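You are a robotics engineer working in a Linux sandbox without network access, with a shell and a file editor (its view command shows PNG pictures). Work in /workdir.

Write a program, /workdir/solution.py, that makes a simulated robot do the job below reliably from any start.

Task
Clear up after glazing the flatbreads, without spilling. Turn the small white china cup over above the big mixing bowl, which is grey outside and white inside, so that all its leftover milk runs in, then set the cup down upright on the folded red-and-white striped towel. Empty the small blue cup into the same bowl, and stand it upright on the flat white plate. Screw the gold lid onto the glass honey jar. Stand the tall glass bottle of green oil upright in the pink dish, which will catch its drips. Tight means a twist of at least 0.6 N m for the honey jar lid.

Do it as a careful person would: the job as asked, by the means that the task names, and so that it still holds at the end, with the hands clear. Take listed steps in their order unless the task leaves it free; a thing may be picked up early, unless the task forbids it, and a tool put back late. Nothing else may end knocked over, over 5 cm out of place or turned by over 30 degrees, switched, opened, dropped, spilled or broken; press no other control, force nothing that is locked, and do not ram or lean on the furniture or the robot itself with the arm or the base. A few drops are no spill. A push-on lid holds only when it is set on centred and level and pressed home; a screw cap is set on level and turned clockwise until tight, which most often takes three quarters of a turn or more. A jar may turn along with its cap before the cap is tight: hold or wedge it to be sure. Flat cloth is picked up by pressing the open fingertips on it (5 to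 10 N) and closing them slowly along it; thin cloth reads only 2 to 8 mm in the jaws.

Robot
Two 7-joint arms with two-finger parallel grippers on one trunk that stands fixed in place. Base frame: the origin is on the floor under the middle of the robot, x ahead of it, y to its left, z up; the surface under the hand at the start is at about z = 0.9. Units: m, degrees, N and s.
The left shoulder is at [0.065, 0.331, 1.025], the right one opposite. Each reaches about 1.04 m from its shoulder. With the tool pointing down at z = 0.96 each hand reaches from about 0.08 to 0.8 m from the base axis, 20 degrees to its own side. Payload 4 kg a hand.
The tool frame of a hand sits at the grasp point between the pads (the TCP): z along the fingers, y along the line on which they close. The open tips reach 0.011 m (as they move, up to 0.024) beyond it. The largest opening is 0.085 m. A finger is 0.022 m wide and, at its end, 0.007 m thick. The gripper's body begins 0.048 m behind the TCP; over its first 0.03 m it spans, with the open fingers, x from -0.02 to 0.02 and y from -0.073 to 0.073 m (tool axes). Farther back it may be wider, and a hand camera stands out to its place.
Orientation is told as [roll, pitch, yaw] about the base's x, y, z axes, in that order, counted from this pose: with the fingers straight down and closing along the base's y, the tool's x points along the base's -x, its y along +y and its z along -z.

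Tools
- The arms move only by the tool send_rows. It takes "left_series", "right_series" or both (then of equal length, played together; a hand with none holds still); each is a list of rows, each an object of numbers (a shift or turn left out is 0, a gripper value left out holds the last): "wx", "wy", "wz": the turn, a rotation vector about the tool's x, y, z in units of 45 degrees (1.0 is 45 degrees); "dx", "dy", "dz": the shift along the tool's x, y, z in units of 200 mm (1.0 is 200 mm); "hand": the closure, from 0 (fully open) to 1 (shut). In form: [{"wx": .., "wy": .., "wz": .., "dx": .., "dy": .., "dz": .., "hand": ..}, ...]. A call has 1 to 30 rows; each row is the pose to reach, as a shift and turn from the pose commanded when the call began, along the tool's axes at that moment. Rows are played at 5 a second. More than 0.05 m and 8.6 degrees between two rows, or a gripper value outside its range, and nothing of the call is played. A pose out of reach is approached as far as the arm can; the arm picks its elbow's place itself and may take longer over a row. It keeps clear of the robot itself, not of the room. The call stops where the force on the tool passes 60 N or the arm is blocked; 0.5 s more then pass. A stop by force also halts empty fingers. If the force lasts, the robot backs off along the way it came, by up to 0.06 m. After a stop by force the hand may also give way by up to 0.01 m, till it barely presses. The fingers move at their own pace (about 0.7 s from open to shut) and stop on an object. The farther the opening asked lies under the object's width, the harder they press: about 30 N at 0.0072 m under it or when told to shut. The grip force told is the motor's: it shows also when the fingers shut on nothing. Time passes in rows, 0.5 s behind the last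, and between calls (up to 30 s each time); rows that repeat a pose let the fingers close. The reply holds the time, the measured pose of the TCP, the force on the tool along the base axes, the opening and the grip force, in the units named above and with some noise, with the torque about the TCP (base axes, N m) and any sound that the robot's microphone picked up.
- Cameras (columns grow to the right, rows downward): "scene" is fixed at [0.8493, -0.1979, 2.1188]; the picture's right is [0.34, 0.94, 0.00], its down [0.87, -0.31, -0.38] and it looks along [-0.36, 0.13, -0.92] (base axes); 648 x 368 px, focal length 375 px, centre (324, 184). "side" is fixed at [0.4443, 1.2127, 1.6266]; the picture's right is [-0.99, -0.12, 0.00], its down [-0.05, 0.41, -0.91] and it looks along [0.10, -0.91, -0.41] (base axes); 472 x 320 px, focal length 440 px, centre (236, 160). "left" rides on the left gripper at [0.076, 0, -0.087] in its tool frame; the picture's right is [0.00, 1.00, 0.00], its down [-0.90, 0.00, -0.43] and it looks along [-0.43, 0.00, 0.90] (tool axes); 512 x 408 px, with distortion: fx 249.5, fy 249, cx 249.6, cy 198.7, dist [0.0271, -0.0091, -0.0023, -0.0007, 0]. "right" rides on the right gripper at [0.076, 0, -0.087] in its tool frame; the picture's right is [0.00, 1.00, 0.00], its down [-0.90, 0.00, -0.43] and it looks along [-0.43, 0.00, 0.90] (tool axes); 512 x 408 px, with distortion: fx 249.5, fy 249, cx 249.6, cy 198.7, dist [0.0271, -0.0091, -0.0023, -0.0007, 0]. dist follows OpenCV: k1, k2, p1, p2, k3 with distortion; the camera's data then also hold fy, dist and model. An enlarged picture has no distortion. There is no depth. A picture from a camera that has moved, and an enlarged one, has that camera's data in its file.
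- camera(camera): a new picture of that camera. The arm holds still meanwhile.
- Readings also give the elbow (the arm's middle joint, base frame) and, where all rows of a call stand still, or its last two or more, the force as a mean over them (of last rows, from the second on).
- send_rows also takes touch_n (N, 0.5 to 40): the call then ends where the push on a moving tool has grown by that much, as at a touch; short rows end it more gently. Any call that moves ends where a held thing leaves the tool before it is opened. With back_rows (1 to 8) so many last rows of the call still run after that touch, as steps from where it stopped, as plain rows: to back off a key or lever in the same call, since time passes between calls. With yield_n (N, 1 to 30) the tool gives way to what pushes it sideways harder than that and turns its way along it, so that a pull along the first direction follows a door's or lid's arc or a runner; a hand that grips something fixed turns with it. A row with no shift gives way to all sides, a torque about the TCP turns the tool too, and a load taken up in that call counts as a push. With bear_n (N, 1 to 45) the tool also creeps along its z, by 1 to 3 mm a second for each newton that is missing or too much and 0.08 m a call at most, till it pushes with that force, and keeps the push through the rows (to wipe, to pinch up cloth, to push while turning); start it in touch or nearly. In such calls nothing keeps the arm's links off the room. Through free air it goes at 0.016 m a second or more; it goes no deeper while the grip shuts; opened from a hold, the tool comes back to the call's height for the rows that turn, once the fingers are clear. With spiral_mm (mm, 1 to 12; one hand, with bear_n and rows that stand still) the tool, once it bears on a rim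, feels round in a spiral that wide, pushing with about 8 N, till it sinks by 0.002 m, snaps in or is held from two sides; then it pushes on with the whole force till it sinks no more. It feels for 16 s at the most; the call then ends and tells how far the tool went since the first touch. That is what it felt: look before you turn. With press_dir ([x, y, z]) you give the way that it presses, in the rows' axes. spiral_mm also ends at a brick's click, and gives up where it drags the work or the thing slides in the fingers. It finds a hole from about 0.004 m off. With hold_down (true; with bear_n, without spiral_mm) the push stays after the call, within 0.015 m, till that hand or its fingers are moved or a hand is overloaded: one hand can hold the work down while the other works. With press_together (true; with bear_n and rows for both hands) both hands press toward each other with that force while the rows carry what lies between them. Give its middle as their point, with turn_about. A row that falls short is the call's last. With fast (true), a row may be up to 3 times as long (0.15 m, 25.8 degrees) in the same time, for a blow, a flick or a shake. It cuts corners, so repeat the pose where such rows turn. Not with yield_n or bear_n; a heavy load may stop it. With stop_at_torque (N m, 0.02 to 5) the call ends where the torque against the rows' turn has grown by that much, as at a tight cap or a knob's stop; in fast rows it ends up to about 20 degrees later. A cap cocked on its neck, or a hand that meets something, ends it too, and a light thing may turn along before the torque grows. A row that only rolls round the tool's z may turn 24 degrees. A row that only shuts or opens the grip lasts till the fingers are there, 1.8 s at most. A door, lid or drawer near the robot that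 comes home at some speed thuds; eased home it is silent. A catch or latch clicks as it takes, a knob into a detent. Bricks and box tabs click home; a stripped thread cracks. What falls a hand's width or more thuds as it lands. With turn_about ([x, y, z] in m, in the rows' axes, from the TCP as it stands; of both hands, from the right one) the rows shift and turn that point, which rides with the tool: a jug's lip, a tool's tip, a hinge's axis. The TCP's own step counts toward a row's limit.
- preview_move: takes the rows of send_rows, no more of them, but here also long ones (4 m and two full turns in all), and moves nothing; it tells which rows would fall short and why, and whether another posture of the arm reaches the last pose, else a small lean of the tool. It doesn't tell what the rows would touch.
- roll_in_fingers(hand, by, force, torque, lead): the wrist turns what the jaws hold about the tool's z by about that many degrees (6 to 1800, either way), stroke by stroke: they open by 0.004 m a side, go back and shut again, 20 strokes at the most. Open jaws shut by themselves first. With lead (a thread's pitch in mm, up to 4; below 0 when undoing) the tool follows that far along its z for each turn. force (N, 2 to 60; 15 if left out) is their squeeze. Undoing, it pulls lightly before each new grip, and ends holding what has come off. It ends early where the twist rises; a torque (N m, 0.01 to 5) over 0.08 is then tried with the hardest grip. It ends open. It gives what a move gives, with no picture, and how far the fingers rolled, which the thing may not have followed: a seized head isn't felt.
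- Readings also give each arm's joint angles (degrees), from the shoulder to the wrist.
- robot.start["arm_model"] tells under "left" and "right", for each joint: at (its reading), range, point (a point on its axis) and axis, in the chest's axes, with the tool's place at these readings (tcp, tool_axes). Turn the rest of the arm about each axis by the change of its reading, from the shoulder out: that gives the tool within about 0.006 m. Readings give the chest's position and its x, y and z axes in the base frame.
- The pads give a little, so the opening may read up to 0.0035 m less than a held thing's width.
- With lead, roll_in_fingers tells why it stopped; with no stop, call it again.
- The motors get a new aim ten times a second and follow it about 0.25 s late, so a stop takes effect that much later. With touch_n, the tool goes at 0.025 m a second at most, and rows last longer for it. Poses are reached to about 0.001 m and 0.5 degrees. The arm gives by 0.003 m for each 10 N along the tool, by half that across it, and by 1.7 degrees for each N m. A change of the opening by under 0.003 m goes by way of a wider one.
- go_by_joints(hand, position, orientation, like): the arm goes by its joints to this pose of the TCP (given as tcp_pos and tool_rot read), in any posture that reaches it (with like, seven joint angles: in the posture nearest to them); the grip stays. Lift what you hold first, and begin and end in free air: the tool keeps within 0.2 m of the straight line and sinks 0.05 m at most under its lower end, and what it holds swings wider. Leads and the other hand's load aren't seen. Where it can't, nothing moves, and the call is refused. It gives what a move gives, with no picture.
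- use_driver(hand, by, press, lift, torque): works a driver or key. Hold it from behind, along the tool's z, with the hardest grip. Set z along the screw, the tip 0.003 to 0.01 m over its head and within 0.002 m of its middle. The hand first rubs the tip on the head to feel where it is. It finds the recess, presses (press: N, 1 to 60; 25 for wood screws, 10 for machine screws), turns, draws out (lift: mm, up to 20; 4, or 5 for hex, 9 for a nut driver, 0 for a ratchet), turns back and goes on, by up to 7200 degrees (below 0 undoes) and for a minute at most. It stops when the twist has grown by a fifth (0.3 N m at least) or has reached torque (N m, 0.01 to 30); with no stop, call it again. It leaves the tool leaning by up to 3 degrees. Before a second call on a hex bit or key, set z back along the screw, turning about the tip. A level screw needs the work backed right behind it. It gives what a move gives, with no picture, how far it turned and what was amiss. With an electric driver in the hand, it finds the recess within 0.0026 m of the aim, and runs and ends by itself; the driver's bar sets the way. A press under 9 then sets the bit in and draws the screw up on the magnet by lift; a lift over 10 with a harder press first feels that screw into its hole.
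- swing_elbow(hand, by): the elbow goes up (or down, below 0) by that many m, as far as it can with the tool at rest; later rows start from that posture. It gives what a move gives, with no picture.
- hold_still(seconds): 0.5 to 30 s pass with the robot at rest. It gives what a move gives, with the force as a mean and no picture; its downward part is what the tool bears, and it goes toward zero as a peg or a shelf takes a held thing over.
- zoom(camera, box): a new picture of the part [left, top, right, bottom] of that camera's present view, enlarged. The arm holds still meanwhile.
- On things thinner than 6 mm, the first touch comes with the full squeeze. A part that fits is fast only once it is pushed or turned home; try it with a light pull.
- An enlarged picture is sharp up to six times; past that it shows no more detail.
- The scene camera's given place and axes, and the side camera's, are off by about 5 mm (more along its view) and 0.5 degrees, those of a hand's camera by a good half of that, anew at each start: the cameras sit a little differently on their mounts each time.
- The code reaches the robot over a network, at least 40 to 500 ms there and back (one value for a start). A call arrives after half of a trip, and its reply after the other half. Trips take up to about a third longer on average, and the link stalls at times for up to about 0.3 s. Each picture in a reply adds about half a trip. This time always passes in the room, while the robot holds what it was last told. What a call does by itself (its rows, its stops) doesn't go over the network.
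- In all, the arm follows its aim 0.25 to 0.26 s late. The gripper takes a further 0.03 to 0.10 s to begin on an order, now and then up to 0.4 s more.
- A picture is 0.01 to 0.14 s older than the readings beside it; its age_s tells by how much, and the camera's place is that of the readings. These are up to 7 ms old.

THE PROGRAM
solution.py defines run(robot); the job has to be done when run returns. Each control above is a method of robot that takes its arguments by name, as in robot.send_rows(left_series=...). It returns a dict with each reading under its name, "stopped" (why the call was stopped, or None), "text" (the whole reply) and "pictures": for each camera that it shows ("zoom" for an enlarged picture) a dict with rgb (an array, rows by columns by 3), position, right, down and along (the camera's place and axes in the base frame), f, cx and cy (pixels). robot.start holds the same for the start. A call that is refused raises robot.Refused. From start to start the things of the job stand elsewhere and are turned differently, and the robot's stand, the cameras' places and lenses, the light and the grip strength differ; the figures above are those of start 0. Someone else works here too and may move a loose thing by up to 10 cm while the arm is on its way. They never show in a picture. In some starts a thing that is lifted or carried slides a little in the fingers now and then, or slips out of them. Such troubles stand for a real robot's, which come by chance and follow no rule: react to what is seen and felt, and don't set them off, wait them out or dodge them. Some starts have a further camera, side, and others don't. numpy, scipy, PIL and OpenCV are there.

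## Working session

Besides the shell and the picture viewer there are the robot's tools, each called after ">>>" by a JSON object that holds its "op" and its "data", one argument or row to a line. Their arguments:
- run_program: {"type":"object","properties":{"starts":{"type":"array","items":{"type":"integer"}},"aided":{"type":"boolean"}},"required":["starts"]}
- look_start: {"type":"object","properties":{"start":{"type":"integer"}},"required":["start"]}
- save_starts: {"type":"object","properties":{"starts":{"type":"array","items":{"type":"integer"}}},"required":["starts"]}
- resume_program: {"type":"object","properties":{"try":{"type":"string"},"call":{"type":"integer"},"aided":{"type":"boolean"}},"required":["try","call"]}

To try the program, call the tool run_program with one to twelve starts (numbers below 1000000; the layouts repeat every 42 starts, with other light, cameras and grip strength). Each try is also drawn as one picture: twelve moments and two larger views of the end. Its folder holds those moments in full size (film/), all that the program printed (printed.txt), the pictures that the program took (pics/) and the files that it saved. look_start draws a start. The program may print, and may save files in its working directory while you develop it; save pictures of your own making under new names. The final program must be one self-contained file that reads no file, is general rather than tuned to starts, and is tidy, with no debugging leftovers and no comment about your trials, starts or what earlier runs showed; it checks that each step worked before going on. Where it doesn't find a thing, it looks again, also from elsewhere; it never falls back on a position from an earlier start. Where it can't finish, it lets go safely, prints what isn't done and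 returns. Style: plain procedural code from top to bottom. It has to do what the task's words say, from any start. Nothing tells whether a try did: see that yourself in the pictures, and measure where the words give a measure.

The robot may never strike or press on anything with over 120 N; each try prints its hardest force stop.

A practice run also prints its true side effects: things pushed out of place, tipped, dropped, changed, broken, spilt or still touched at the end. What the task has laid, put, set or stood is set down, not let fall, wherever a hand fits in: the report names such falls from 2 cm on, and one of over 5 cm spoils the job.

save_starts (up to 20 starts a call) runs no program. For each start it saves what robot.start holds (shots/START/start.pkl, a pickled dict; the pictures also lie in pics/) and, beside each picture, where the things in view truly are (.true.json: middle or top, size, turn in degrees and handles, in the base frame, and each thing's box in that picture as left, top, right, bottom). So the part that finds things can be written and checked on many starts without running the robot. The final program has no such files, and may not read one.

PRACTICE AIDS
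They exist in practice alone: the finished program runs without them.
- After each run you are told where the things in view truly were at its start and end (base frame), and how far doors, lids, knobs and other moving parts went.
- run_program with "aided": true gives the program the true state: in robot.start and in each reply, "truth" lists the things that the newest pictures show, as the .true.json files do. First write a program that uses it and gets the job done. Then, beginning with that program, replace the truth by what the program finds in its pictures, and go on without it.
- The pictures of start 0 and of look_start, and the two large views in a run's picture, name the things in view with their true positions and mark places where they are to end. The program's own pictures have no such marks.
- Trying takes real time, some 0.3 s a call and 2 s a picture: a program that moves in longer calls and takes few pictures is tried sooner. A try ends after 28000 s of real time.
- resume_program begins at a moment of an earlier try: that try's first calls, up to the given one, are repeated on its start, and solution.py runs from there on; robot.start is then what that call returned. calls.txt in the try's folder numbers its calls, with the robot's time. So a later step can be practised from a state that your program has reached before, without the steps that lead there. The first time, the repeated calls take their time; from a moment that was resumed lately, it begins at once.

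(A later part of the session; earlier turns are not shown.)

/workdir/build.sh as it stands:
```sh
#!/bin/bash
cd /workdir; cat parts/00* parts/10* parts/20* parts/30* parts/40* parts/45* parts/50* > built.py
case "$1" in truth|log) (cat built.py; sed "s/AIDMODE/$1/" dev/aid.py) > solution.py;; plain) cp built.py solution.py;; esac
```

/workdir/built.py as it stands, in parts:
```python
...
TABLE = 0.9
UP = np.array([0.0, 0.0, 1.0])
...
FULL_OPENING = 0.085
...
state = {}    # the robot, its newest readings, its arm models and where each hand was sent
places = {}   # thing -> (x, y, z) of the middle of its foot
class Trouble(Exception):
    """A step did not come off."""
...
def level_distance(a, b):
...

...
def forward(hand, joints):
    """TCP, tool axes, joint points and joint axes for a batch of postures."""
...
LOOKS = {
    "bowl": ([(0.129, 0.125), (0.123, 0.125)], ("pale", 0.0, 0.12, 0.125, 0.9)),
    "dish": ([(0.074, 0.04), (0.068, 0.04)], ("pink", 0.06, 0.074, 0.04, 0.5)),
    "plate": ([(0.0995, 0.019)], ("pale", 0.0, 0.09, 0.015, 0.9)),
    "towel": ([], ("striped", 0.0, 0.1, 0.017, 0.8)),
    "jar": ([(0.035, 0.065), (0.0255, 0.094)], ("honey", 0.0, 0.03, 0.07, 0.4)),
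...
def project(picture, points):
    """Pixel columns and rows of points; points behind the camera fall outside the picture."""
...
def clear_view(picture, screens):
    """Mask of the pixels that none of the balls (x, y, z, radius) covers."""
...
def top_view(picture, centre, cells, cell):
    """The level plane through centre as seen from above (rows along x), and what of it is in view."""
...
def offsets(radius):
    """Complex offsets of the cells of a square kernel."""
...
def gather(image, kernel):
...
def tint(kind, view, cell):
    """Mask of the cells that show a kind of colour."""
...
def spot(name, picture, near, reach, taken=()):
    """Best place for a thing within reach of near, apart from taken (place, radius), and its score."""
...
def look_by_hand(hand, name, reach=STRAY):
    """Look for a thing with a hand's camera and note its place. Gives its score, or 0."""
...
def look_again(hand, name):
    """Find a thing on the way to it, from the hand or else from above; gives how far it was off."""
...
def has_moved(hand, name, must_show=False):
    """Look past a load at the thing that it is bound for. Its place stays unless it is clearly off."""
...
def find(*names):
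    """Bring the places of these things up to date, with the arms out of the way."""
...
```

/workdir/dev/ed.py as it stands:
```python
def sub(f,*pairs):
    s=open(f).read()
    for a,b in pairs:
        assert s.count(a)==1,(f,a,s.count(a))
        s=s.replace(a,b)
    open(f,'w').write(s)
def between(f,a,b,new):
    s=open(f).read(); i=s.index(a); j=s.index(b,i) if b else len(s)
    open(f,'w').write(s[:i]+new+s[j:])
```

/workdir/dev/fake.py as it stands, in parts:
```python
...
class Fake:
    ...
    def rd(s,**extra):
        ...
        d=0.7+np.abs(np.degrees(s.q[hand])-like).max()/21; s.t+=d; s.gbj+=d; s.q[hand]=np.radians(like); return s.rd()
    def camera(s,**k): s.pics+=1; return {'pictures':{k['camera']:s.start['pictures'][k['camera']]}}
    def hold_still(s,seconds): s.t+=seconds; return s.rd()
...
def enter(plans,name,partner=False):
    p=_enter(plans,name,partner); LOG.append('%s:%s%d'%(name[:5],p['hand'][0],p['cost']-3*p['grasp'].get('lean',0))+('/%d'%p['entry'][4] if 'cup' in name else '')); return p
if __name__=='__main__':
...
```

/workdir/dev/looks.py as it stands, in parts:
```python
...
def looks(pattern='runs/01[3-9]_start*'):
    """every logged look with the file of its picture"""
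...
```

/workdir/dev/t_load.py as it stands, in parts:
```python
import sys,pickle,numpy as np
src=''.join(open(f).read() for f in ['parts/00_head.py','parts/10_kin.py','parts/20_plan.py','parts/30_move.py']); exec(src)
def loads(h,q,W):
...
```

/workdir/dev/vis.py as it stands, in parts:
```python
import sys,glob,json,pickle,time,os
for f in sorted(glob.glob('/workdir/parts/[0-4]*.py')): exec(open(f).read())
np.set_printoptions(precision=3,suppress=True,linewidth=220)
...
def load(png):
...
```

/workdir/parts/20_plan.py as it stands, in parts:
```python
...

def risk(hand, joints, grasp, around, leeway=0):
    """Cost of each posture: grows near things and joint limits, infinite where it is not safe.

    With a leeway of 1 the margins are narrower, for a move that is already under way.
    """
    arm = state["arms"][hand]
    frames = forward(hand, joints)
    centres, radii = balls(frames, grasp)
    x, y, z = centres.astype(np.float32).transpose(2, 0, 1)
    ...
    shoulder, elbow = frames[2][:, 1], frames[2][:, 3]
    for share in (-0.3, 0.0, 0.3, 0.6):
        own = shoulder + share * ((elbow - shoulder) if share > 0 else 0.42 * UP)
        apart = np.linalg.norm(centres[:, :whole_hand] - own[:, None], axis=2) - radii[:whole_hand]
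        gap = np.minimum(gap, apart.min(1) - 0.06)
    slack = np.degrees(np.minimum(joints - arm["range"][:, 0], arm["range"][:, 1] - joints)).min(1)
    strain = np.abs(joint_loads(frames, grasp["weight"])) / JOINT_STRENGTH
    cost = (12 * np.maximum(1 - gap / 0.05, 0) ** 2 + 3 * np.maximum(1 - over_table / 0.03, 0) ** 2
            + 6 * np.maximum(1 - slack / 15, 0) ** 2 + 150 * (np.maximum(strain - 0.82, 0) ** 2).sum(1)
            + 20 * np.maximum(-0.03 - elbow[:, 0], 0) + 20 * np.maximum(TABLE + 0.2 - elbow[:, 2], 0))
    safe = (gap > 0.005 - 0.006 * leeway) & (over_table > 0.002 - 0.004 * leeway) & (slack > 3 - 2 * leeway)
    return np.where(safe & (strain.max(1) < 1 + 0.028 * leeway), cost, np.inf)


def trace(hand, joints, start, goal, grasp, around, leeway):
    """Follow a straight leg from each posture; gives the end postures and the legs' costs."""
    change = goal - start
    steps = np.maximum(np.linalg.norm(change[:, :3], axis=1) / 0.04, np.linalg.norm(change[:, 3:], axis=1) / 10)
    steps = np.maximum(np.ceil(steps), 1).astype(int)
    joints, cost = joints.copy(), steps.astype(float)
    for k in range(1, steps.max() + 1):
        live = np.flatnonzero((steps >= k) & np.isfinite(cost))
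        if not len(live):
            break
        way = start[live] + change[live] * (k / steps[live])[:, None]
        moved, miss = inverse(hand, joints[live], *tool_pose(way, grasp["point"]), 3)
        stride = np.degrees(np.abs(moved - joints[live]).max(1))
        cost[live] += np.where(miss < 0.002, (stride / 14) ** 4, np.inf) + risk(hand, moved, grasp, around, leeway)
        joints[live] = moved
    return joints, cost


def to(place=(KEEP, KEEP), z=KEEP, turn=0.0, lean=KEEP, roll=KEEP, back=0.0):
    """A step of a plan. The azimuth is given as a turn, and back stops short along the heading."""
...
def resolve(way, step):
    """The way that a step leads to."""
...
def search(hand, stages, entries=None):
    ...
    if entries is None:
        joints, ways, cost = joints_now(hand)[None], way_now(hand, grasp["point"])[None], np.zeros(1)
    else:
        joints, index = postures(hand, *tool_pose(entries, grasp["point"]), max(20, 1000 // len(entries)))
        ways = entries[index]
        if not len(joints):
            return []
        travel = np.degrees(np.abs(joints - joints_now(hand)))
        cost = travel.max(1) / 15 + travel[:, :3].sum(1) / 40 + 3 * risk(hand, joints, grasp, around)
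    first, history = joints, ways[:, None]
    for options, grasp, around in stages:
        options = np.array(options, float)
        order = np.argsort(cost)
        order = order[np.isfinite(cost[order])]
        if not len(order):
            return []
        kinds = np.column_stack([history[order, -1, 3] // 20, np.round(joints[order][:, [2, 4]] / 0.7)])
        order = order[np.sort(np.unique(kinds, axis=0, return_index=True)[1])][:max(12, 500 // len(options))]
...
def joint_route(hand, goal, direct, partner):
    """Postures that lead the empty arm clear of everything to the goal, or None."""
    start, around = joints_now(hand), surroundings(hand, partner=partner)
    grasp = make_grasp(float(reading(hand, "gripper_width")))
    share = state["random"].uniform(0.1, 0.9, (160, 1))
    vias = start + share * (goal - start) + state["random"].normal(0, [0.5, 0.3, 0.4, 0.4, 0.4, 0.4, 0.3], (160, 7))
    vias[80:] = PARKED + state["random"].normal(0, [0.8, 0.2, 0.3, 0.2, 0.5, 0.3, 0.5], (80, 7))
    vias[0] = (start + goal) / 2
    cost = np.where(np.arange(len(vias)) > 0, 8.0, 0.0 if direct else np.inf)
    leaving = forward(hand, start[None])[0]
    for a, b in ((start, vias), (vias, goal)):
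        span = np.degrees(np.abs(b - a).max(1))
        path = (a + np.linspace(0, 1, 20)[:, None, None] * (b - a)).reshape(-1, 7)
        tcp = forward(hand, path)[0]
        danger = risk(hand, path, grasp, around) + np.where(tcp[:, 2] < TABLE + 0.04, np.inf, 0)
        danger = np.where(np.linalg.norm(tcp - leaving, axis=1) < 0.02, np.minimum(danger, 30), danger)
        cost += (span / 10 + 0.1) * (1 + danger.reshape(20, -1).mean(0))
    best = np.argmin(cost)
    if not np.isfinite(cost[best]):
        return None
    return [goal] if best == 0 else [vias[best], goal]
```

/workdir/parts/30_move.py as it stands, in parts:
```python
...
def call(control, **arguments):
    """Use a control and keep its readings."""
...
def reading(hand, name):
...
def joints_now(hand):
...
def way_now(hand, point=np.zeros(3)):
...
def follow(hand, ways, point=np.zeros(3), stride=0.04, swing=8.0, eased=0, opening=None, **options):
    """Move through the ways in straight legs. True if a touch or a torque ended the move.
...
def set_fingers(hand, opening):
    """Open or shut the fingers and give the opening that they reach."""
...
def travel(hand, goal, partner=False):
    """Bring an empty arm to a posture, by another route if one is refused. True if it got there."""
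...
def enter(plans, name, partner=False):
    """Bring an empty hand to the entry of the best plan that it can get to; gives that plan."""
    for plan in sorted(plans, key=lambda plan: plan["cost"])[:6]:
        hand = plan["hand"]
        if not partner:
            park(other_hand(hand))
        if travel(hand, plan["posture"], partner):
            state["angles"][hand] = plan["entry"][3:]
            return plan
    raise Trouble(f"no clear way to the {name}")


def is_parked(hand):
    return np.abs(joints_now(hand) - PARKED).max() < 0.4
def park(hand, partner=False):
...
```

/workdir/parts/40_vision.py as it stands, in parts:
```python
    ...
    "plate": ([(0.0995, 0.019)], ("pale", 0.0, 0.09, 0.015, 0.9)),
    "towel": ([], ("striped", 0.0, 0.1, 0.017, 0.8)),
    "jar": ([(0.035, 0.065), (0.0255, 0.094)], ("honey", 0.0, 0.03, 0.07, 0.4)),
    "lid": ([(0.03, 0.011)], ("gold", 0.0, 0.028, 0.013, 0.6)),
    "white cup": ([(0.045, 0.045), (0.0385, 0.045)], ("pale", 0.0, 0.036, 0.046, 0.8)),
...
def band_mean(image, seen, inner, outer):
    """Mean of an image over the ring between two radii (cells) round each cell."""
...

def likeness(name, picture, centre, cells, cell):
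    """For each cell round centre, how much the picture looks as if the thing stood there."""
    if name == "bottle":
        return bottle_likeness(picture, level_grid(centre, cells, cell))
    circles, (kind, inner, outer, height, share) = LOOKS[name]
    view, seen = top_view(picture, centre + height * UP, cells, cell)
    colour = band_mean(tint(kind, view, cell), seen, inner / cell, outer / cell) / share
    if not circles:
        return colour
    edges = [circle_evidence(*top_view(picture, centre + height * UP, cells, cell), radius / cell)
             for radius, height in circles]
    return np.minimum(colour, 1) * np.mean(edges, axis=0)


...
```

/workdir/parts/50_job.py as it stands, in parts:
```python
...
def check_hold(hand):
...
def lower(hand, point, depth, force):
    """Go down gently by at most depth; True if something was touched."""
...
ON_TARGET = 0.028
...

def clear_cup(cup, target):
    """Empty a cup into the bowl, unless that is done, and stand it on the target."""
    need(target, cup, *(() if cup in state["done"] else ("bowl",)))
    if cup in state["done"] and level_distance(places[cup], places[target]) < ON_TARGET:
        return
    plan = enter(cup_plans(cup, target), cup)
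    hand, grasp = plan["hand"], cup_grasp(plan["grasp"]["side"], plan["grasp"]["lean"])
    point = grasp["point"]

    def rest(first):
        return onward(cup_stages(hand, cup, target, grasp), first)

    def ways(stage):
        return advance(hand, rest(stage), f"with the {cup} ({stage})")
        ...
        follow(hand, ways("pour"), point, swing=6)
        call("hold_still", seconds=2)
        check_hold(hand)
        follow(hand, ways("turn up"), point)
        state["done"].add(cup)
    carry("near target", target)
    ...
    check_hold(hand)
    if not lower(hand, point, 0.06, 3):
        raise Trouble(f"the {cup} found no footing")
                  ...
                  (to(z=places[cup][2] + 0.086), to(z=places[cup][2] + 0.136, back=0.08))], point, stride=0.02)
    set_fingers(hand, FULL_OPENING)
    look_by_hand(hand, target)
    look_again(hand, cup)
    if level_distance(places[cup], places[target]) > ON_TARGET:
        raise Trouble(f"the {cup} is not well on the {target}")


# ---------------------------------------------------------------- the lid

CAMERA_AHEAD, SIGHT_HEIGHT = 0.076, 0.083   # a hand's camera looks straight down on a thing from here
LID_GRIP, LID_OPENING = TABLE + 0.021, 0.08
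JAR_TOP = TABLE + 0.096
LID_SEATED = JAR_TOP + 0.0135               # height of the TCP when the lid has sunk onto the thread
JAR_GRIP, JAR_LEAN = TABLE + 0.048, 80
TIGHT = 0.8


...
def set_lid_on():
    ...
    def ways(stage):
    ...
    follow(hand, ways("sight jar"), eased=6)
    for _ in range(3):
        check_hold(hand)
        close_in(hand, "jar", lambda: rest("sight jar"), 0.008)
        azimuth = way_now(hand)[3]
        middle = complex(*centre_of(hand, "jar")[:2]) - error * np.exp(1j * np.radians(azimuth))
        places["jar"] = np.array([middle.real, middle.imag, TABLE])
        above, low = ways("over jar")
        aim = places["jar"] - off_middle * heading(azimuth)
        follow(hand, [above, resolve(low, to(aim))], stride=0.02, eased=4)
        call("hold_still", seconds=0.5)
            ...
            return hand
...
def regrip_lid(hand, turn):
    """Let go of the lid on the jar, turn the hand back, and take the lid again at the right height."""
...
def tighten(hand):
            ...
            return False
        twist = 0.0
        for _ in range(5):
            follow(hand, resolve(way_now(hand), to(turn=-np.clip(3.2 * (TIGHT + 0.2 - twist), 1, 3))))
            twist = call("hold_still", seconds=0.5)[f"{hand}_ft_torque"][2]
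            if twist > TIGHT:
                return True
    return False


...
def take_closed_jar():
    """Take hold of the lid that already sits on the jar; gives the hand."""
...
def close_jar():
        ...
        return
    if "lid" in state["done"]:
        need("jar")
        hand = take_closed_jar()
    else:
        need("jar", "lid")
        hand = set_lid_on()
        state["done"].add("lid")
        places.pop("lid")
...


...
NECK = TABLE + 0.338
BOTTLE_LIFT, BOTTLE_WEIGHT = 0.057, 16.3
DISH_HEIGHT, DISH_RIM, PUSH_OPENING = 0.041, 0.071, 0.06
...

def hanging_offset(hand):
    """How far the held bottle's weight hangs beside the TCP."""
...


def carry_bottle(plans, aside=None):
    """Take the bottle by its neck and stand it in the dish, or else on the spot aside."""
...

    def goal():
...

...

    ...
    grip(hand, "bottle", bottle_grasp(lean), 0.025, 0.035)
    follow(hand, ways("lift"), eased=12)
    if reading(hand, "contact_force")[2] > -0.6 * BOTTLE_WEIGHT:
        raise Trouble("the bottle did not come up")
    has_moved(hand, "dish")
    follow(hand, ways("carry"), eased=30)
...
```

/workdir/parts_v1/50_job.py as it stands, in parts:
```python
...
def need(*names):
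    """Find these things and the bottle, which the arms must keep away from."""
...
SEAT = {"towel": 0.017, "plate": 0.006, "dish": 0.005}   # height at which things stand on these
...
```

```bash
cd /workdir; cat > dev/t_towel.py <<'EOF'
exec(open('/workdir/dev/looks.py').read())
L=[d for d in looks('runs/014_start*') if d['name']=='towel' and d['cam']!='scene']
offs={}
for run in set(d['run'] for d in L):
    A=[json.loads(l) for l in open(run+'/looks.jsonl')][:18]
    offs[run]=np.median([np.array(d['place'][:2])-d['truth'][d['name']][:2] for d in A if d['cam']=='sceneZ' and 'cup' not in d['name'] and d['score']>0.6],axis=0)
old=likeness
def new(base,rad):
    def f(name,picture,centre,cells,cell):
        view,seen=top_view(picture,centre+0.017*UP,cells,cell)
        disc=np.clip(rad/cell+0.5-np.abs(offsets(rad/cell)),0,1)
        return (base+gather((tint('striped',view,cell)-base)*seen,disc/disc.sum()))/0.8
    return f
P=[]
for d in L:
    p=load(d['file']); p['clear']=clear_view(p,np.array(d['screens'])); P.append(p)
for nm,f in [('old',old),('n.3 .1',new(.3,.1)),('n.3 .09',new(.3,.09)),('n.3 .085',new(.3,.085)),('n.35 .09',new(.35,.09))]:
    likeness=f; R={'h':[],'s':[]}
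    for d,p in zip(L,P):
        pl,sc=spot('towel',p,d['near'],d['reach'],[(np.array(t[:3]),t[3]) for t in d['taken']])
        e=np.linalg.norm(pl[:2]-d['true'][:2]-(offs[d['run']] if 'scene' in d['cam'] else 0))*1000
        R['s' if 'scene' in d['cam'] else 'h'].append((round(e),round(sc,2),d['s'],d['n']))
    for k in R: print(nm,k,'med',np.median([r[0] for r in R[k]]),'minscore',min(r[1] for r in R[k]),sorted(R[k])[::-1][:6])
EOF
python3 dev/t_towel.py
```

```text
old h med 10.5 minscore 0.45 [(22, 0.48, 106, 48), (16, 0.47, 84, 55), (15, 0.53, 87, 49), (14, 0.47, 89, 51), (13, 0.47, 94, 67), (11, 0.46, 96, 49)]
old s med 3.0 minscore 0.55 [(23, 0.96, 114, 47), (22, 1.02, 89, 45), (18, 1.04, 106, 42), (15, 1.01, 89, 43), (9, 0.94, 101, 69), (8, 0.93, 94, 61)]
n.3 .1 h med 9.5 minscore 0.45 [(23, 0.47, 106, 48), (15, 0.52, 87, 49), (15, 0.46, 84, 55), (13, 0.46, 94, 67), (13, 0.46, 89, 51), (10, 0.46, 96, 49)]
n.3 .1 s med 3.0 minscore 0.55 [(11, 0.89, 114, 47), (10, 0.78, 106, 42), (7, 0.92, 111, 47), (6, 0.93, 111, 12), (6, 0.93, 87, 43), (6, 0.92, 111, 24)]
n.3 .09 h med 7.0 minscore 0.52 [(11, 0.59, 87, 49), (11, 0.55, 106, 48), (9, 0.52, 96, 49), (9, 0.52, 94, 67), (8, 0.53, 84, 55), (7, 0.53, 92, 50)]
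n.3 .09 s med 2.0 minscore 0.62 [(7, 1.08, 111, 47), (7, 1.07, 111, 49), (5, 1.08, 124, 43), (5, 1.08, 111, 24), (5, 0.72, 87, 57), (4, 1.1, 117, 24)]
n.3 .085 h med 6.5 minscore 0.54 [(17, 0.54, 94, 67), (14, 0.63, 87, 49), (9, 0.54, 96, 49), (7, 0.57, 106, 48), (7, 0.55, 84, 55), (7, 0.54, 92, 50)]
n.3 .085 s med 2.0 minscore 0.65 [(8, 0.75, 87, 57), (7, 1.16, 111, 47), (7, 0.96, 106, 42), (7, 0.74, 87, 174), (6, 0.97, 89, 43), (5, 1.15, 111, 49)]
n.35 .09 h med 7.0 minscore 0.52 [(12, 0.6, 87, 49), (11, 0.55, 106, 48), (10, 0.52, 94, 67), (9, 0.52, 96, 49), (8, 0.54, 84, 55), (7, 0.53, 92, 50)]
n.35 .09 s med 2.0 minscore 0.62 [(7, 1.08, 111, 47), (7, 1.07, 111, 49), (5, 1.08, 124, 43), (5, 1.08, 111, 24), (5, 0.72, 87, 57), (4, 1.1, 117, 24)]
```

```bash
cd /workdir; cat > dev/t_closed.py <<'EOF'
exec(open('/workdir/dev/looks.py').read())
A=looks('runs/01[34]_start*')
seen=set(); L=[]
for d in A:
    t=d['truth']
    if 'lid' in t and 'jar' in t and level_distance(t['lid'],t['jar'])<0.005 and t['lid'][2]>0.97 and (d['run'],d['n']) not in seen and d['cam']!='scene':
        seen.add((d['run'],d['n'])); p=json.load(open(d['file'][:-4]+'.json')); p={k:(np.array(v) if isinstance(v,list) else v) for k,v in p.items()}
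        im=cv2.imread(d['file']); u,v=project(p,np.array([*t['jar'][:2],0.97])); m=0.06*p['f']/np.linalg.norm(p['position']-[*t['jar'][:2],0.97])
        if m<u<im.shape[1]-m and m<v<im.shape[0]-m: L.append(d)
print(len(L))
V={'a':([(0.035,0.065),(0.03,0.098)],('gold',0.0,0.028,0.1,0.6)),'b':([(0.035,0.065),(0.0295,0.099)],('gold',0.0,0.028,0.1,0.6)),'c':([(0.03,0.098)],('gold',0.0,0.028,0.1,0.6)),'open':LOOKS['jar']}
R={k:[] for k in V}
for d in L[::2]:
    p=load(d['file']); t=np.array([*d['truth']['jar'][:2],TABLE])
    for k in V:
        LOOKS['jar']=V[k]; pl,sc=spot('jar',p,t+[0.03,0.02,0],0.13); R[k].append((round(sc,2),round(level_distance(pl,t)*1000),d['s'],d['cam']))
for k in V: print(k,'med',np.median([r[0] for r in R[k]]),sorted(R[k])[:14],max(r[1] for r in R[k]))
print([r for r in R['a'] if 'scene' not in r[3]])
EOF
python3 dev/t_closed.py
```

```text
10
a med 0.55 [(0.51, 23, 87, 'left'), (0.52, 18, 3, 'left'), (0.55, 21, 17, 'left'), (0.61, 14, 101, 'left'), (0.63, 12, 92, 'left')] 23
b med 0.55 [(0.51, 22, 87, 'left'), (0.53, 18, 3, 'left'), (0.55, 15, 17, 'left'), (0.61, 15, 101, 'left'), (0.62, 10, 92, 'left')] 22
c med 0.63 [(0.56, 13, 17, 'left'), (0.6, 13, 101, 'left'), (0.63, 9, 87, 'left'), (0.63, 14, 92, 'left'), (0.75, 4, 3, 'left')] 14
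open med 0.46 [(0.41, 19, 3, 'left'), (0.41, 23, 87, 'left'), (0.46, 15, 101, 'left'), (0.53, 21, 17, 'left'), (0.54, 8, 92, 'left')] 23
[(0.55, 21, 17, 'left'), (0.52, 18, 3, 'left'), (0.61, 14, 101, 'left'), (0.51, 23, 87, 'left'), (0.63, 12, 92, 'left')]
```

```bash
cd /workdir; python3 - <<'EOF'
s=open('dev/t_closed.py').read()
s=s.replace("if 'lid' in t and 'jar' in t and level_distance(t['lid'],t['jar'])<0.005 and t['lid'][2]>0.97 and","if d['n']>T[d['run']] and")
s=s.replace("seen=set(); L=[]","seen=set(); L=[]\nT={r:max([int(l.split()[0]) for l in open(r+'/log.txt') if 'tighten' in l] or [9999]) for r in set(d['run'] for d in A)}")
s=s.replace("L[::2]","L")
open('dev/t_closed.py','w').write(s)
EOF
python3 dev/t_closed.py
```

```text
68
a med 0.79 [(0.35, 8, 96, 'sceneZ'), (0.35, 9, 96, 'sceneZ'), (0.36, 9, 96, 'sceneZ'), (0.37, 8, 96, 'sceneZ'), (0.38, 9, 96, 'sceneZ'), (0.4, 9, 96, 'sceneZ'), (0.49, 2, 114, 'left'), (0.5, 13, 114, 'left'), (0.51, 9, 114, 'left'), (0.51, 23, 87, 'left'), (0.53, 9, 96, 'sceneZ'), (0.54, 20, 96, 'left'), (0.55, 13, 114, 'left'), (0.56, 19, 96, 'left')] 24
b med 0.8 [(0.35, 8, 96, 'sceneZ'), (0.36, 9, 96, 'sceneZ'), (0.36, 9, 96, 'sceneZ'), (0.37, 9, 96, 'sceneZ'), (0.38, 9, 96, 'sceneZ'), (0.4, 9, 96, 'sceneZ'), (0.5, 4, 114, 'left'), (0.5, 7, 114, 'left'), (0.51, 22, 87, 'left'), (0.52, 4, 114, 'left'), (0.53, 9, 96, 'sceneZ'), (0.54, 14, 114, 'left'), (0.55, 6, 96, 'left'), (0.55, 20, 96, 'left')] 24
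c med 0.835 [(0.34, 8, 96, 'sceneZ'), (0.34, 9, 96, 'sceneZ'), (0.35, 8, 96, 'sceneZ'), (0.36, 8, 96, 'sceneZ'), (0.37, 8, 96, 'sceneZ'), (0.39, 8, 96, 'sceneZ'), (0.52, 8, 96, 'sceneZ'), (0.6, 13, 101, 'left'), (0.63, 9, 87, 'left'), (0.63, 14, 92, 'left'), (0.71, 4, 96, 'left'), (0.71, 5, 114, 'left'), (0.72, 15, 114, 'left'), (0.73, 4, 96, 'left')] 24
open med 0.395 [(0.3, 10, 96, 'sceneZ'), (0.31, 10, 96, 'sceneZ'), (0.33, 12, 92, 'sceneZ'), (0.36, 18, 114, 'sceneZ'), (0.37, 4, 114, 'left'), (0.37, 18, 114, 'sceneZ'), (0.37, 18, 114, 'sceneZ'), (0.37, 19, 114, 'sceneZ'), (0.37, 20, 114, 'sceneZ'), (0.38, 6, 114, 'right'), (0.38, 18, 114, 'sceneZ'), (0.38, 19, 114, 'sceneZ'), (0.38, 19, 114, 'sceneZ'), (0.38, 19, 114, 'sceneZ')] 38
[(0.61, 14, 101, 'left'), (0.51, 9, 114, 'left'), (0.71, 7, 114, 'right'), (0.79, 4, 114, 'right'), (0.49, 2, 114, 'left'), (0.55, 13, 114, 'left'), (0.69, 6, 114, 'right'), (0.79, 4, 114, 'right'), (0.57, 12, 114, 'left'), (0.67, 6, 114, 'right'), (0.79, 5, 114, 'right'), (0.5, 13, 114, 'left'), (0.7, 7, 114, 'right'), (0.8, 5, 114, 'right'), (0.51, 23, 87, 'left'), (0.63, 12, 92, 'left'), (0.56, 19, 96, 'left'), (0.58, 10, 96, 'left'), (0.54, 20, 96, 'left'), (0.57, 18, 96, 'left')]
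```

```bash
cd /workdir; cp -r parts parts_v2; cat > /tmp/e1.py <<'EOF'
exec(open('/workdir/dev/ed.py').read())
P='/workdir/parts/'
sub(P+'20_plan.py',
('''def risk(hand, joints, grasp, around, leeway=0):''','''def droop(hand, joints):
    """Cost of an elbow well under its highest place, which is not where the arm puts it by itself."""
    shoulder, elbow, wrist = forward(hand, joints)[2][:, [1, 3, 5]].transpose(1, 0, 2)
    axis = (wrist - shoulder) / np.linalg.norm(wrist - shoulder, axis=1, keepdims=True)
    outward = elbow - shoulder - ((elbow - shoulder) * axis).sum(1, keepdims=True) * axis
    highest = np.linalg.norm(outward, axis=1) * np.linalg.norm(axis[:, :2], axis=1)
    return 80 * np.maximum(highest - outward[:, 2] - 0.08, 0)


def risk(hand, joints, grasp, around, leeway=0):'''),
('''            + 6 * np.maximum(1 - slack / 15, 0) ** 2 + 150 * (np.maximum(strain - 0.82, 0) ** 2).sum(1)
''','''            + 6 * np.maximum(1 - slack / 15, 0) ** 2
            + (150 * np.maximum(strain - 0.82, 0) ** 2 + 600 * np.maximum(strain - 0.94, 0) ** 2).sum(1)
'''),
('''        cost[live] += np.where(miss < 0.002, (stride / 14) ** 4, np.inf) + risk(hand, moved, grasp, around, leeway)
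''','''        cost[live] += np.where(miss < 0.002 + 0.006 * leeway, (stride / 14) ** 4, np.inf)
        cost[live] += risk(hand, moved, grasp, around, leeway)
'''),
('''        cost = travel.max(1) / 15 + travel[:, :3].sum(1) / 40 + 3 * risk(hand, joints, grasp, around)
''','''        cost = travel.max(1) / 15 + travel[:, :3].sum(1) / 40 + droop(hand, joints)
        cost += 3 * risk(hand, joints, grasp, around)
'''),
('''    cost = np.where(np.arange(len(vias)) > 0, 8.0, 0.0 if direct else np.inf)
''','''    cost = np.where(np.arange(len(vias)) > 0, 8.0 + droop(hand, vias), 0.0 if direct else np.inf)
'''))
sub(P+'30_move.py',
('''            state["angles"][hand] = plan["entry"][3:]
            return plan
''','''            state["angles"][hand] = plan["entry"][3:]
            planned, present = forward(hand, np.array([plan["posture"], joints_now(hand)]))[2][:, 3, 2]
            if abs(planned - present) > 0.02:
                call("swing_elbow", hand=hand, by=float(planned - present))
            return plan
'''))
sub(P+'40_vision.py',
('''    "towel": ([], ("striped", 0.0, 0.1, 0.017, 0.8)),
''',''),
('''    "lid": ([(0.03, 0.011)],''','''    "closed jar": ([(0.035, 0.065), (0.03, 0.098)], ("gold", 0.0, 0.028, 0.1, 0.6)),
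    "lid": ([(0.03, 0.011)],'''),
('''def likeness(name, picture, centre, cells, cell):''','''def towel_likeness(picture, centre, cells, cell):
    """How well a disc is filled with stripes; what is hidden counts neither for nor against."""
    view, seen = top_view(picture, centre + SEAT["towel"] * UP, cells, cell)
    votes = (tint("striped", view, cell) - 0.3) * seen
    return (0.3 + band_mean(votes, np.ones_like(seen), 0, 0.09 / cell)) / 0.8


def likeness(name, picture, centre, cells, cell):'''),
('''    circles, (kind, inner, outer, height, share) = LOOKS[name]
''','''    if name == "towel":
        return towel_likeness(picture, centre, cells, cell)
    closed = name == "jar" and "lid" in state["done"]
    circles, (kind, inner, outer, height, share) = LOOKS["closed jar" if closed else name]
'''),
('''    if not circles:
        return colour
''',''))
sub(P+'50_job.py',
('''def clear_cup(cup, target):
    """Empty a cup into the bowl, unless that is done, and stand it on the target."""
    need(target, cup, *(() if cup in state["done"] else ("bowl",)))
    if cup in state["done"] and level_distance(places[cup], places[target]) < ON_TARGET:
        return
''','''def carry_cup(cup, target):
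    """Empty a cup into the bowl, unless that is done, and stand it on the target."""
'''),
('''lower(hand, point, 0.06, 3):''','''lower(hand, point, 0.06, 7):'''),
('''    set_fingers(hand, FULL_OPENING)
    look_by_hand(hand, target)
    look_again(hand, cup)
    if level_distance(places[cup], places[target]) > ON_TARGET:
        raise Trouble(f"the {cup} is not well on the {target}")
''','''    set_fingers(hand, FULL_OPENING)
    park(hand)


def clear_cup(cup, target):
    """Deal with a cup until it is empty and is seen standing on its target."""
    for _ in range(3):
        need(target, cup, *(() if cup in state["done"] else ("bowl",)))
        if cup in state["done"] and level_distance(places[cup], places[target]) < ON_TARGET:
            return
        carry_cup(cup, target)
    raise Trouble(f"the {cup} is not well on the {target}")
'''),
('''TIGHT = 0.8
''','''TIGHT, WELL_TIGHT = 0.67, 0.8               # measured twists, with room for the sensor's noise
'''),
('''        twist = 0.0
        for _ in range(5):
            follow(hand, resolve(way_now(hand), to(turn=-np.clip(3.2 * (TIGHT + 0.2 - twist), 1, 3))))
            twist = call("hold_still", seconds=0.5)[f"{hand}_ft_torque"][2]
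            if twist > TIGHT:
                return True
    return False
''','''        twists = [0.0]
        while len(twists) < 10 and np.mean(twists[-2:]) < WELL_TIGHT:
            follow(hand, resolve(way_now(hand), to(turn=-2)))
            twists.append(call("hold_still", seconds=0.5)[f"{hand}_ft_torque"][2])
        if np.mean(sorted(twists)[-3 if len(twists) > 3 else -2:]) > TIGHT:
            return True
        regrip_lid(hand, 0)
    return False
'''),
('''    if "lid" in state["done"]:
        need("jar")
        hand = take_closed_jar()
    else:
''','''    if "lid" in state["done"]:
        find("bottle", "jar")
    if "lid" in state["done"] and "jar" in places:
        hand = take_closed_jar()
    else:
        state["done"].discard("lid")
'''),
('''BOTTLE_LIFT, BOTTLE_WEIGHT = 0.057, 16.3''','''BOTTLE_LIFT, BOTTLE_WEIGHT = 0.072, 16.3'''),
('''    follow(hand, ways("lift"), eased=12)
    if reading(hand, "contact_force")[2] > -0.6 * BOTTLE_WEIGHT:
        raise Trouble("the bottle did not come up")
''','''    on_neck = reading(hand, "gripper_width")
    follow(hand, ways("lift"), eased=12)
    if reading(hand, "contact_force")[2] > -0.6 * BOTTLE_WEIGHT:
        raise Trouble("the bottle did not come up")
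    if reading(hand, "gripper_width") > on_neck + 0.001:
        raise Trouble("the bottle has slid down to its cap")
'''),
('''    for _ in range(3):
        check_hold(hand)
        if has_moved(hand, "dish"):
            follow(hand, ways("carry"), eased=15)
        aim = goal() - np.clip(1.2 * hanging_offset(hand), -0.015, 0.015)
        follow(hand, resolve(way_now(hand), to(aim)), eased=10)
        if lower(hand, np.zeros(3), BOTTLE_LIFT + 0.015, 13) and way_now(hand)[2] < NECK + 0.02:
            break
''','''    for back in (0.0, 0.012, -0.012):
        check_hold(hand)
        if has_moved(hand, "dish"):
            follow(hand, ways("carry"), eased=15)
        follow(hand, resolve(way_now(hand), to(goal(), back=back)), eased=6)
        if lower(hand, np.zeros(3), BOTTLE_LIFT + 0.015, 13) and way_now(hand)[2] < NECK + 0.033:
            break
'''))
between(P+'50_job.py','def hanging_offset','def carry_bottle','')
sub('/workdir/dev/fake.py',("    def camera(s,**k)","    def swing_elbow(s,**k): return s.rd()\n    def camera(s,**k)"),
("+('/%d'%p['entry'][4] if 'cup' in name else ''))","+('/%d'%p['entry'][4] if 'cup' in name else '')+('~%d'%d if (d:=droop(p['hand'],p['posture'][None])[0])>0.5 else ''))"))
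EOF
python3 /tmp/e1.py && ./build.sh && grep -n "w 0.0[23]" runs/014_start{96,101,84,92}/log.txt | grep -E "carry_bottle" | awk '{print $1,$3,$(NF-9),$(NF-8)}' | grep -o "start.*" | head -0; for r in runs/014_start*; do grep -E "carry_bottle|hanging" $r/log.txt | grep -o " w 0.0[23][0-9]*" | tr -d '\n' | sed 's/ w 0.0/ /g'; echo; done; timeout 575 dev/all.sh $(seq -s, 0 41)
```

```text
 293 293 293 293 293 293 293
 299 299 299 299 299 299 299
 295 295 295 295 295 295 295
 293 293 294 294 294 294 294
 294 294 294 294 294 294 294 296 296 296 296 296 296 296
 302 302 302 302 302 302 302 29 29 29 29 29 29 29
 293 293 293 293 293 293 293
 297 297 297 297 297 297 297
 298 298 298 298 298 298 298
 297 297 297 297 297 297 297 297 297 297 297 297 297 297
 296 296 296 296 296 296 296
 313 313 298 298 298 298 298 298 298 303 303 303 303 303 303 303
start 0 OK   cpu 17 sim 247 (joints 80) calls 95 pics 67 white:r237/40 blue :r231/40 lid:r69 jar:l22 bottl:l34
start 2 OK   cpu 19 sim 240 (joints 77) calls 90 pics 67 white:l227/40 blue :l229/40 lid:r70 jar:l26 bottl:l26
start 4 OK   cpu 17 sim 242 (joints 87) calls 87 pics 67 white:l236/40 blue :l240/40 lid:r62 jar:l30 bottl:l36
start 6 OK   cpu 18 sim 239 (joints 87) calls 90 pics 67 white:r233/40 blue :l223/40 lid:r54 jar:l28 bottl:l48
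start 8 OK   cpu 18 sim 330 (joints 117) calls 124 pics 80 white:r238/40 blue :r236/40 lid:r57 jar:l21 bottl:l23 dish:l27 bottl:l38 dish:l18
start 10 OK   cpu 17 sim 247 (joints 83) calls 95 pics 67 white:r236/40 blue :l231/47 lid:r58 jar:l21 bottl:l61~1
start 12 OK   cpu 18 sim 264 (joints 92) calls 95 pics 67 white:l236/40 blue :l231/40 lid:r106 jar:l33 bottl:l58
start 14 OK   cpu 18 sim 252 (joints 85) calls 91 pics 67 white:r238/40 blue :r234/40 lid:r56 jar:l23 bottl:l33
start 16 OK   cpu 16 sim 253 (joints 86) calls 98 pics 67 white:r239/40 blue :r229/40 lid:r58 jar:l21 bottl:l69
start 18 OK   cpu 17 sim 242 (joints 76) calls 93 pics 67 white:r237/40 blue :r231/40 lid:r66 jar:l21 bottl:l27
start 20 OK   cpu 16 sim 251 (joints 84) calls 94 pics 67 white:r242/40 blue :r232/40 lid:r62 jar:l21 bottl:l43~5
start 22 OK   cpu 18 sim 239 (joints 75) calls 94 pics 67 white:r235/40 blue :l227/40 lid:r60 jar:l20 bottl:l47~1
start 24 OK   cpu 17 sim 247 (joints 82) calls 93 pics 67 white:r235/40 blue :r247/40 lid:r61 jar:l21 bottl:l28
start 26 OK   cpu 19 sim 290 (joints 107) calls 112 pics 75 white:r238/40 blue :l244/40 lid:r60 jar:l21 dish:l18 bottl:l34 dish:l15
start 28 OK   cpu 18 sim 241 (joints 85) calls 87 pics 67 white:l234/40 blue :l229/40 lid:r62 jar:l21 bottl:l27
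start 30 OK   cpu 17 sim 286 (joints 97) calls 113 pics 75 white:r237/40 blue :r257/47 lid:r60 jar:l20 dish:l28 bottl:l35 dish:l16
start 32 OK   cpu 21 sim 243 (joints 83) calls 95 pics 67 white:l227/40 blue :l232/40 lid:r58 jar:l21 bottl:l35
start 34 OK   cpu 18 sim 255 (joints 83) calls 95 pics 67 white:l236/40 blue :l226/40 lid:r89 jar:l35 bottl:l28
start 36 OK   cpu 20 sim 294 (joints 112) calls 112 pics 75 white:r240/40 blue :r229/40 lid:r60 jar:l19 dish:l16 bottl:l53 dish:l16
start 38 OK   cpu 20 sim 245 (joints 80) calls 93 pics 67 white:r237/40 blue :l233/40 lid:r61 jar:l21 bottl:l33~1
start 40 OK   cpu 21 sim 319 (joints 108) calls 127 pics 80 white:r234/40 blue :r230/40 lid:r58 jar:l21 bottl:l23 dish:l22 bottl:l35 dish:l18
start 1 OK   cpu 18 sim 248 (joints 79) calls 91 pics 67 white:r237/40 blue :r229/40 lid:r83 jar:l24 bottl:l29
start 3 OK   cpu 16 sim 251 (joints 94) calls 91 pics 67 white:r245/40 blue :r243/40 lid:r60 jar:l29 bottl:l37
start 5 OK   cpu 17 sim 244 (joints 81) calls 92 pics 67 white:r237/40 blue :l228/40 lid:r61 jar:l21 bottl:l24
start 7 OK   cpu 19 sim 238 (joints 83) calls 84 pics 67 white:l235/40 blue :l227/40 lid:r58 jar:l24 bottl:l34
start 9 OK   cpu 16 sim 243 (joints 78) calls 91 pics 67 white:r242/40 blue :r228/40 lid:l77 jar:r18 bottl:l37
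start 11 OK   cpu 20 sim 291 (joints 110) calls 110 pics 75 white:r242/40 blue :r232/47 lid:r60 jar:l19 dish:l28 bottl:l40 dish:l19
start 13 OK   cpu 19 sim 285 (joints 109) calls 108 pics 75 white:l232/40 blue :l244/40 lid:r61 jar:l49 dish:l16 bottl:l34 dish:l16
start 15 OK   cpu 19 sim 239 (joints 80) calls 87 pics 67 white:r237/40 blue :l232/40 lid:r60 jar:l21 bottl:l39
start 17 OK   cpu 22 sim 311 (joints 110) calls 118 pics 75 white:r241/40 blue :r226/40 lid:r59 jar:l37 dish:l58 bottl:l39 dish:l23
start 19 OK   cpu 18 sim 290 (joints 103) calls 112 pics 75 white:r237/40 blue :r229/40 lid:r59 jar:l22 dish:l33 bottl:l37 dish:l17
start 21 OK   cpu 17 sim 239 (joints 83) calls 87 pics 67 white:l233/40 blue :l229/40 lid:r63 jar:l25 bottl:l26
start 23 OK   cpu 18 sim 291 (joints 107) calls 114 pics 75 white:r235/40 blue :r227/40 lid:r61 jar:l20 dish:l21 bottl:l38 dish:l15
start 25 OK   cpu 15 sim 245 (joints 75) calls 95 pics 67 white:r240/40 blue :r232/40 lid:r59 jar:l19 bottl:l39
start 27 OK   cpu 22 sim 305 (joints 101) calls 116 pics 75 white:r231/40 blue :r233/40 lid:r59 jar:l40 dish:r50 bottl:r38 dish:r28
start 29 OK   cpu 19 sim 290 (joints 108) calls 112 pics 75 white:r234/40 blue :r228/40 lid:r80 jar:l54 dish:l16 bottl:l44~3 dish:l16
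start 31 OK   cpu 19 sim 248 (joints 89) calls 93 pics 67 white:l227/40 blue :l223/40 lid:r65 jar:l20 bottl:l39
start 33 OK   cpu 22 sim 289 (joints 102) calls 110 pics 75 white:r240/40 blue :l236/40 lid:r64 jar:l20 dish:l15 bottl:l44 dish:l15
start 35 OK   cpu 17 sim 288 (joints 102) calls 112 pics 75 white:r237/40 blue :r227/40 lid:r57 jar:l21 dish:l19 bottl:l37 dish:l18
start 37 OK   cpu 19 sim 236 (joints 81) calls 90 pics 67 white:r236/40 blue :r227/40 lid:r61 jar:l22 bottl:l32
start 39 OK   cpu 20 sim 288 (joints 106) calls 109 pics 75 white:r239/40 blue :r238/40 lid:r56 jar:l21 dish:l24 bottl:l34 dish:l19
start 41 OK   cpu 18 sim 249 (joints 85) calls 96 pics 67 white:r236/40 blue :l248/40 lid:r64 jar:l23 bottl:l37
```

```bash
cd /workdir; ./build.sh plain; python3 -c "import ast;ast.parse(open('solution.py').read())"; wc solution.py; grep -c "hanging_offset" solution.py
```

```text
 1641  9162 75637 solution.py
0
```

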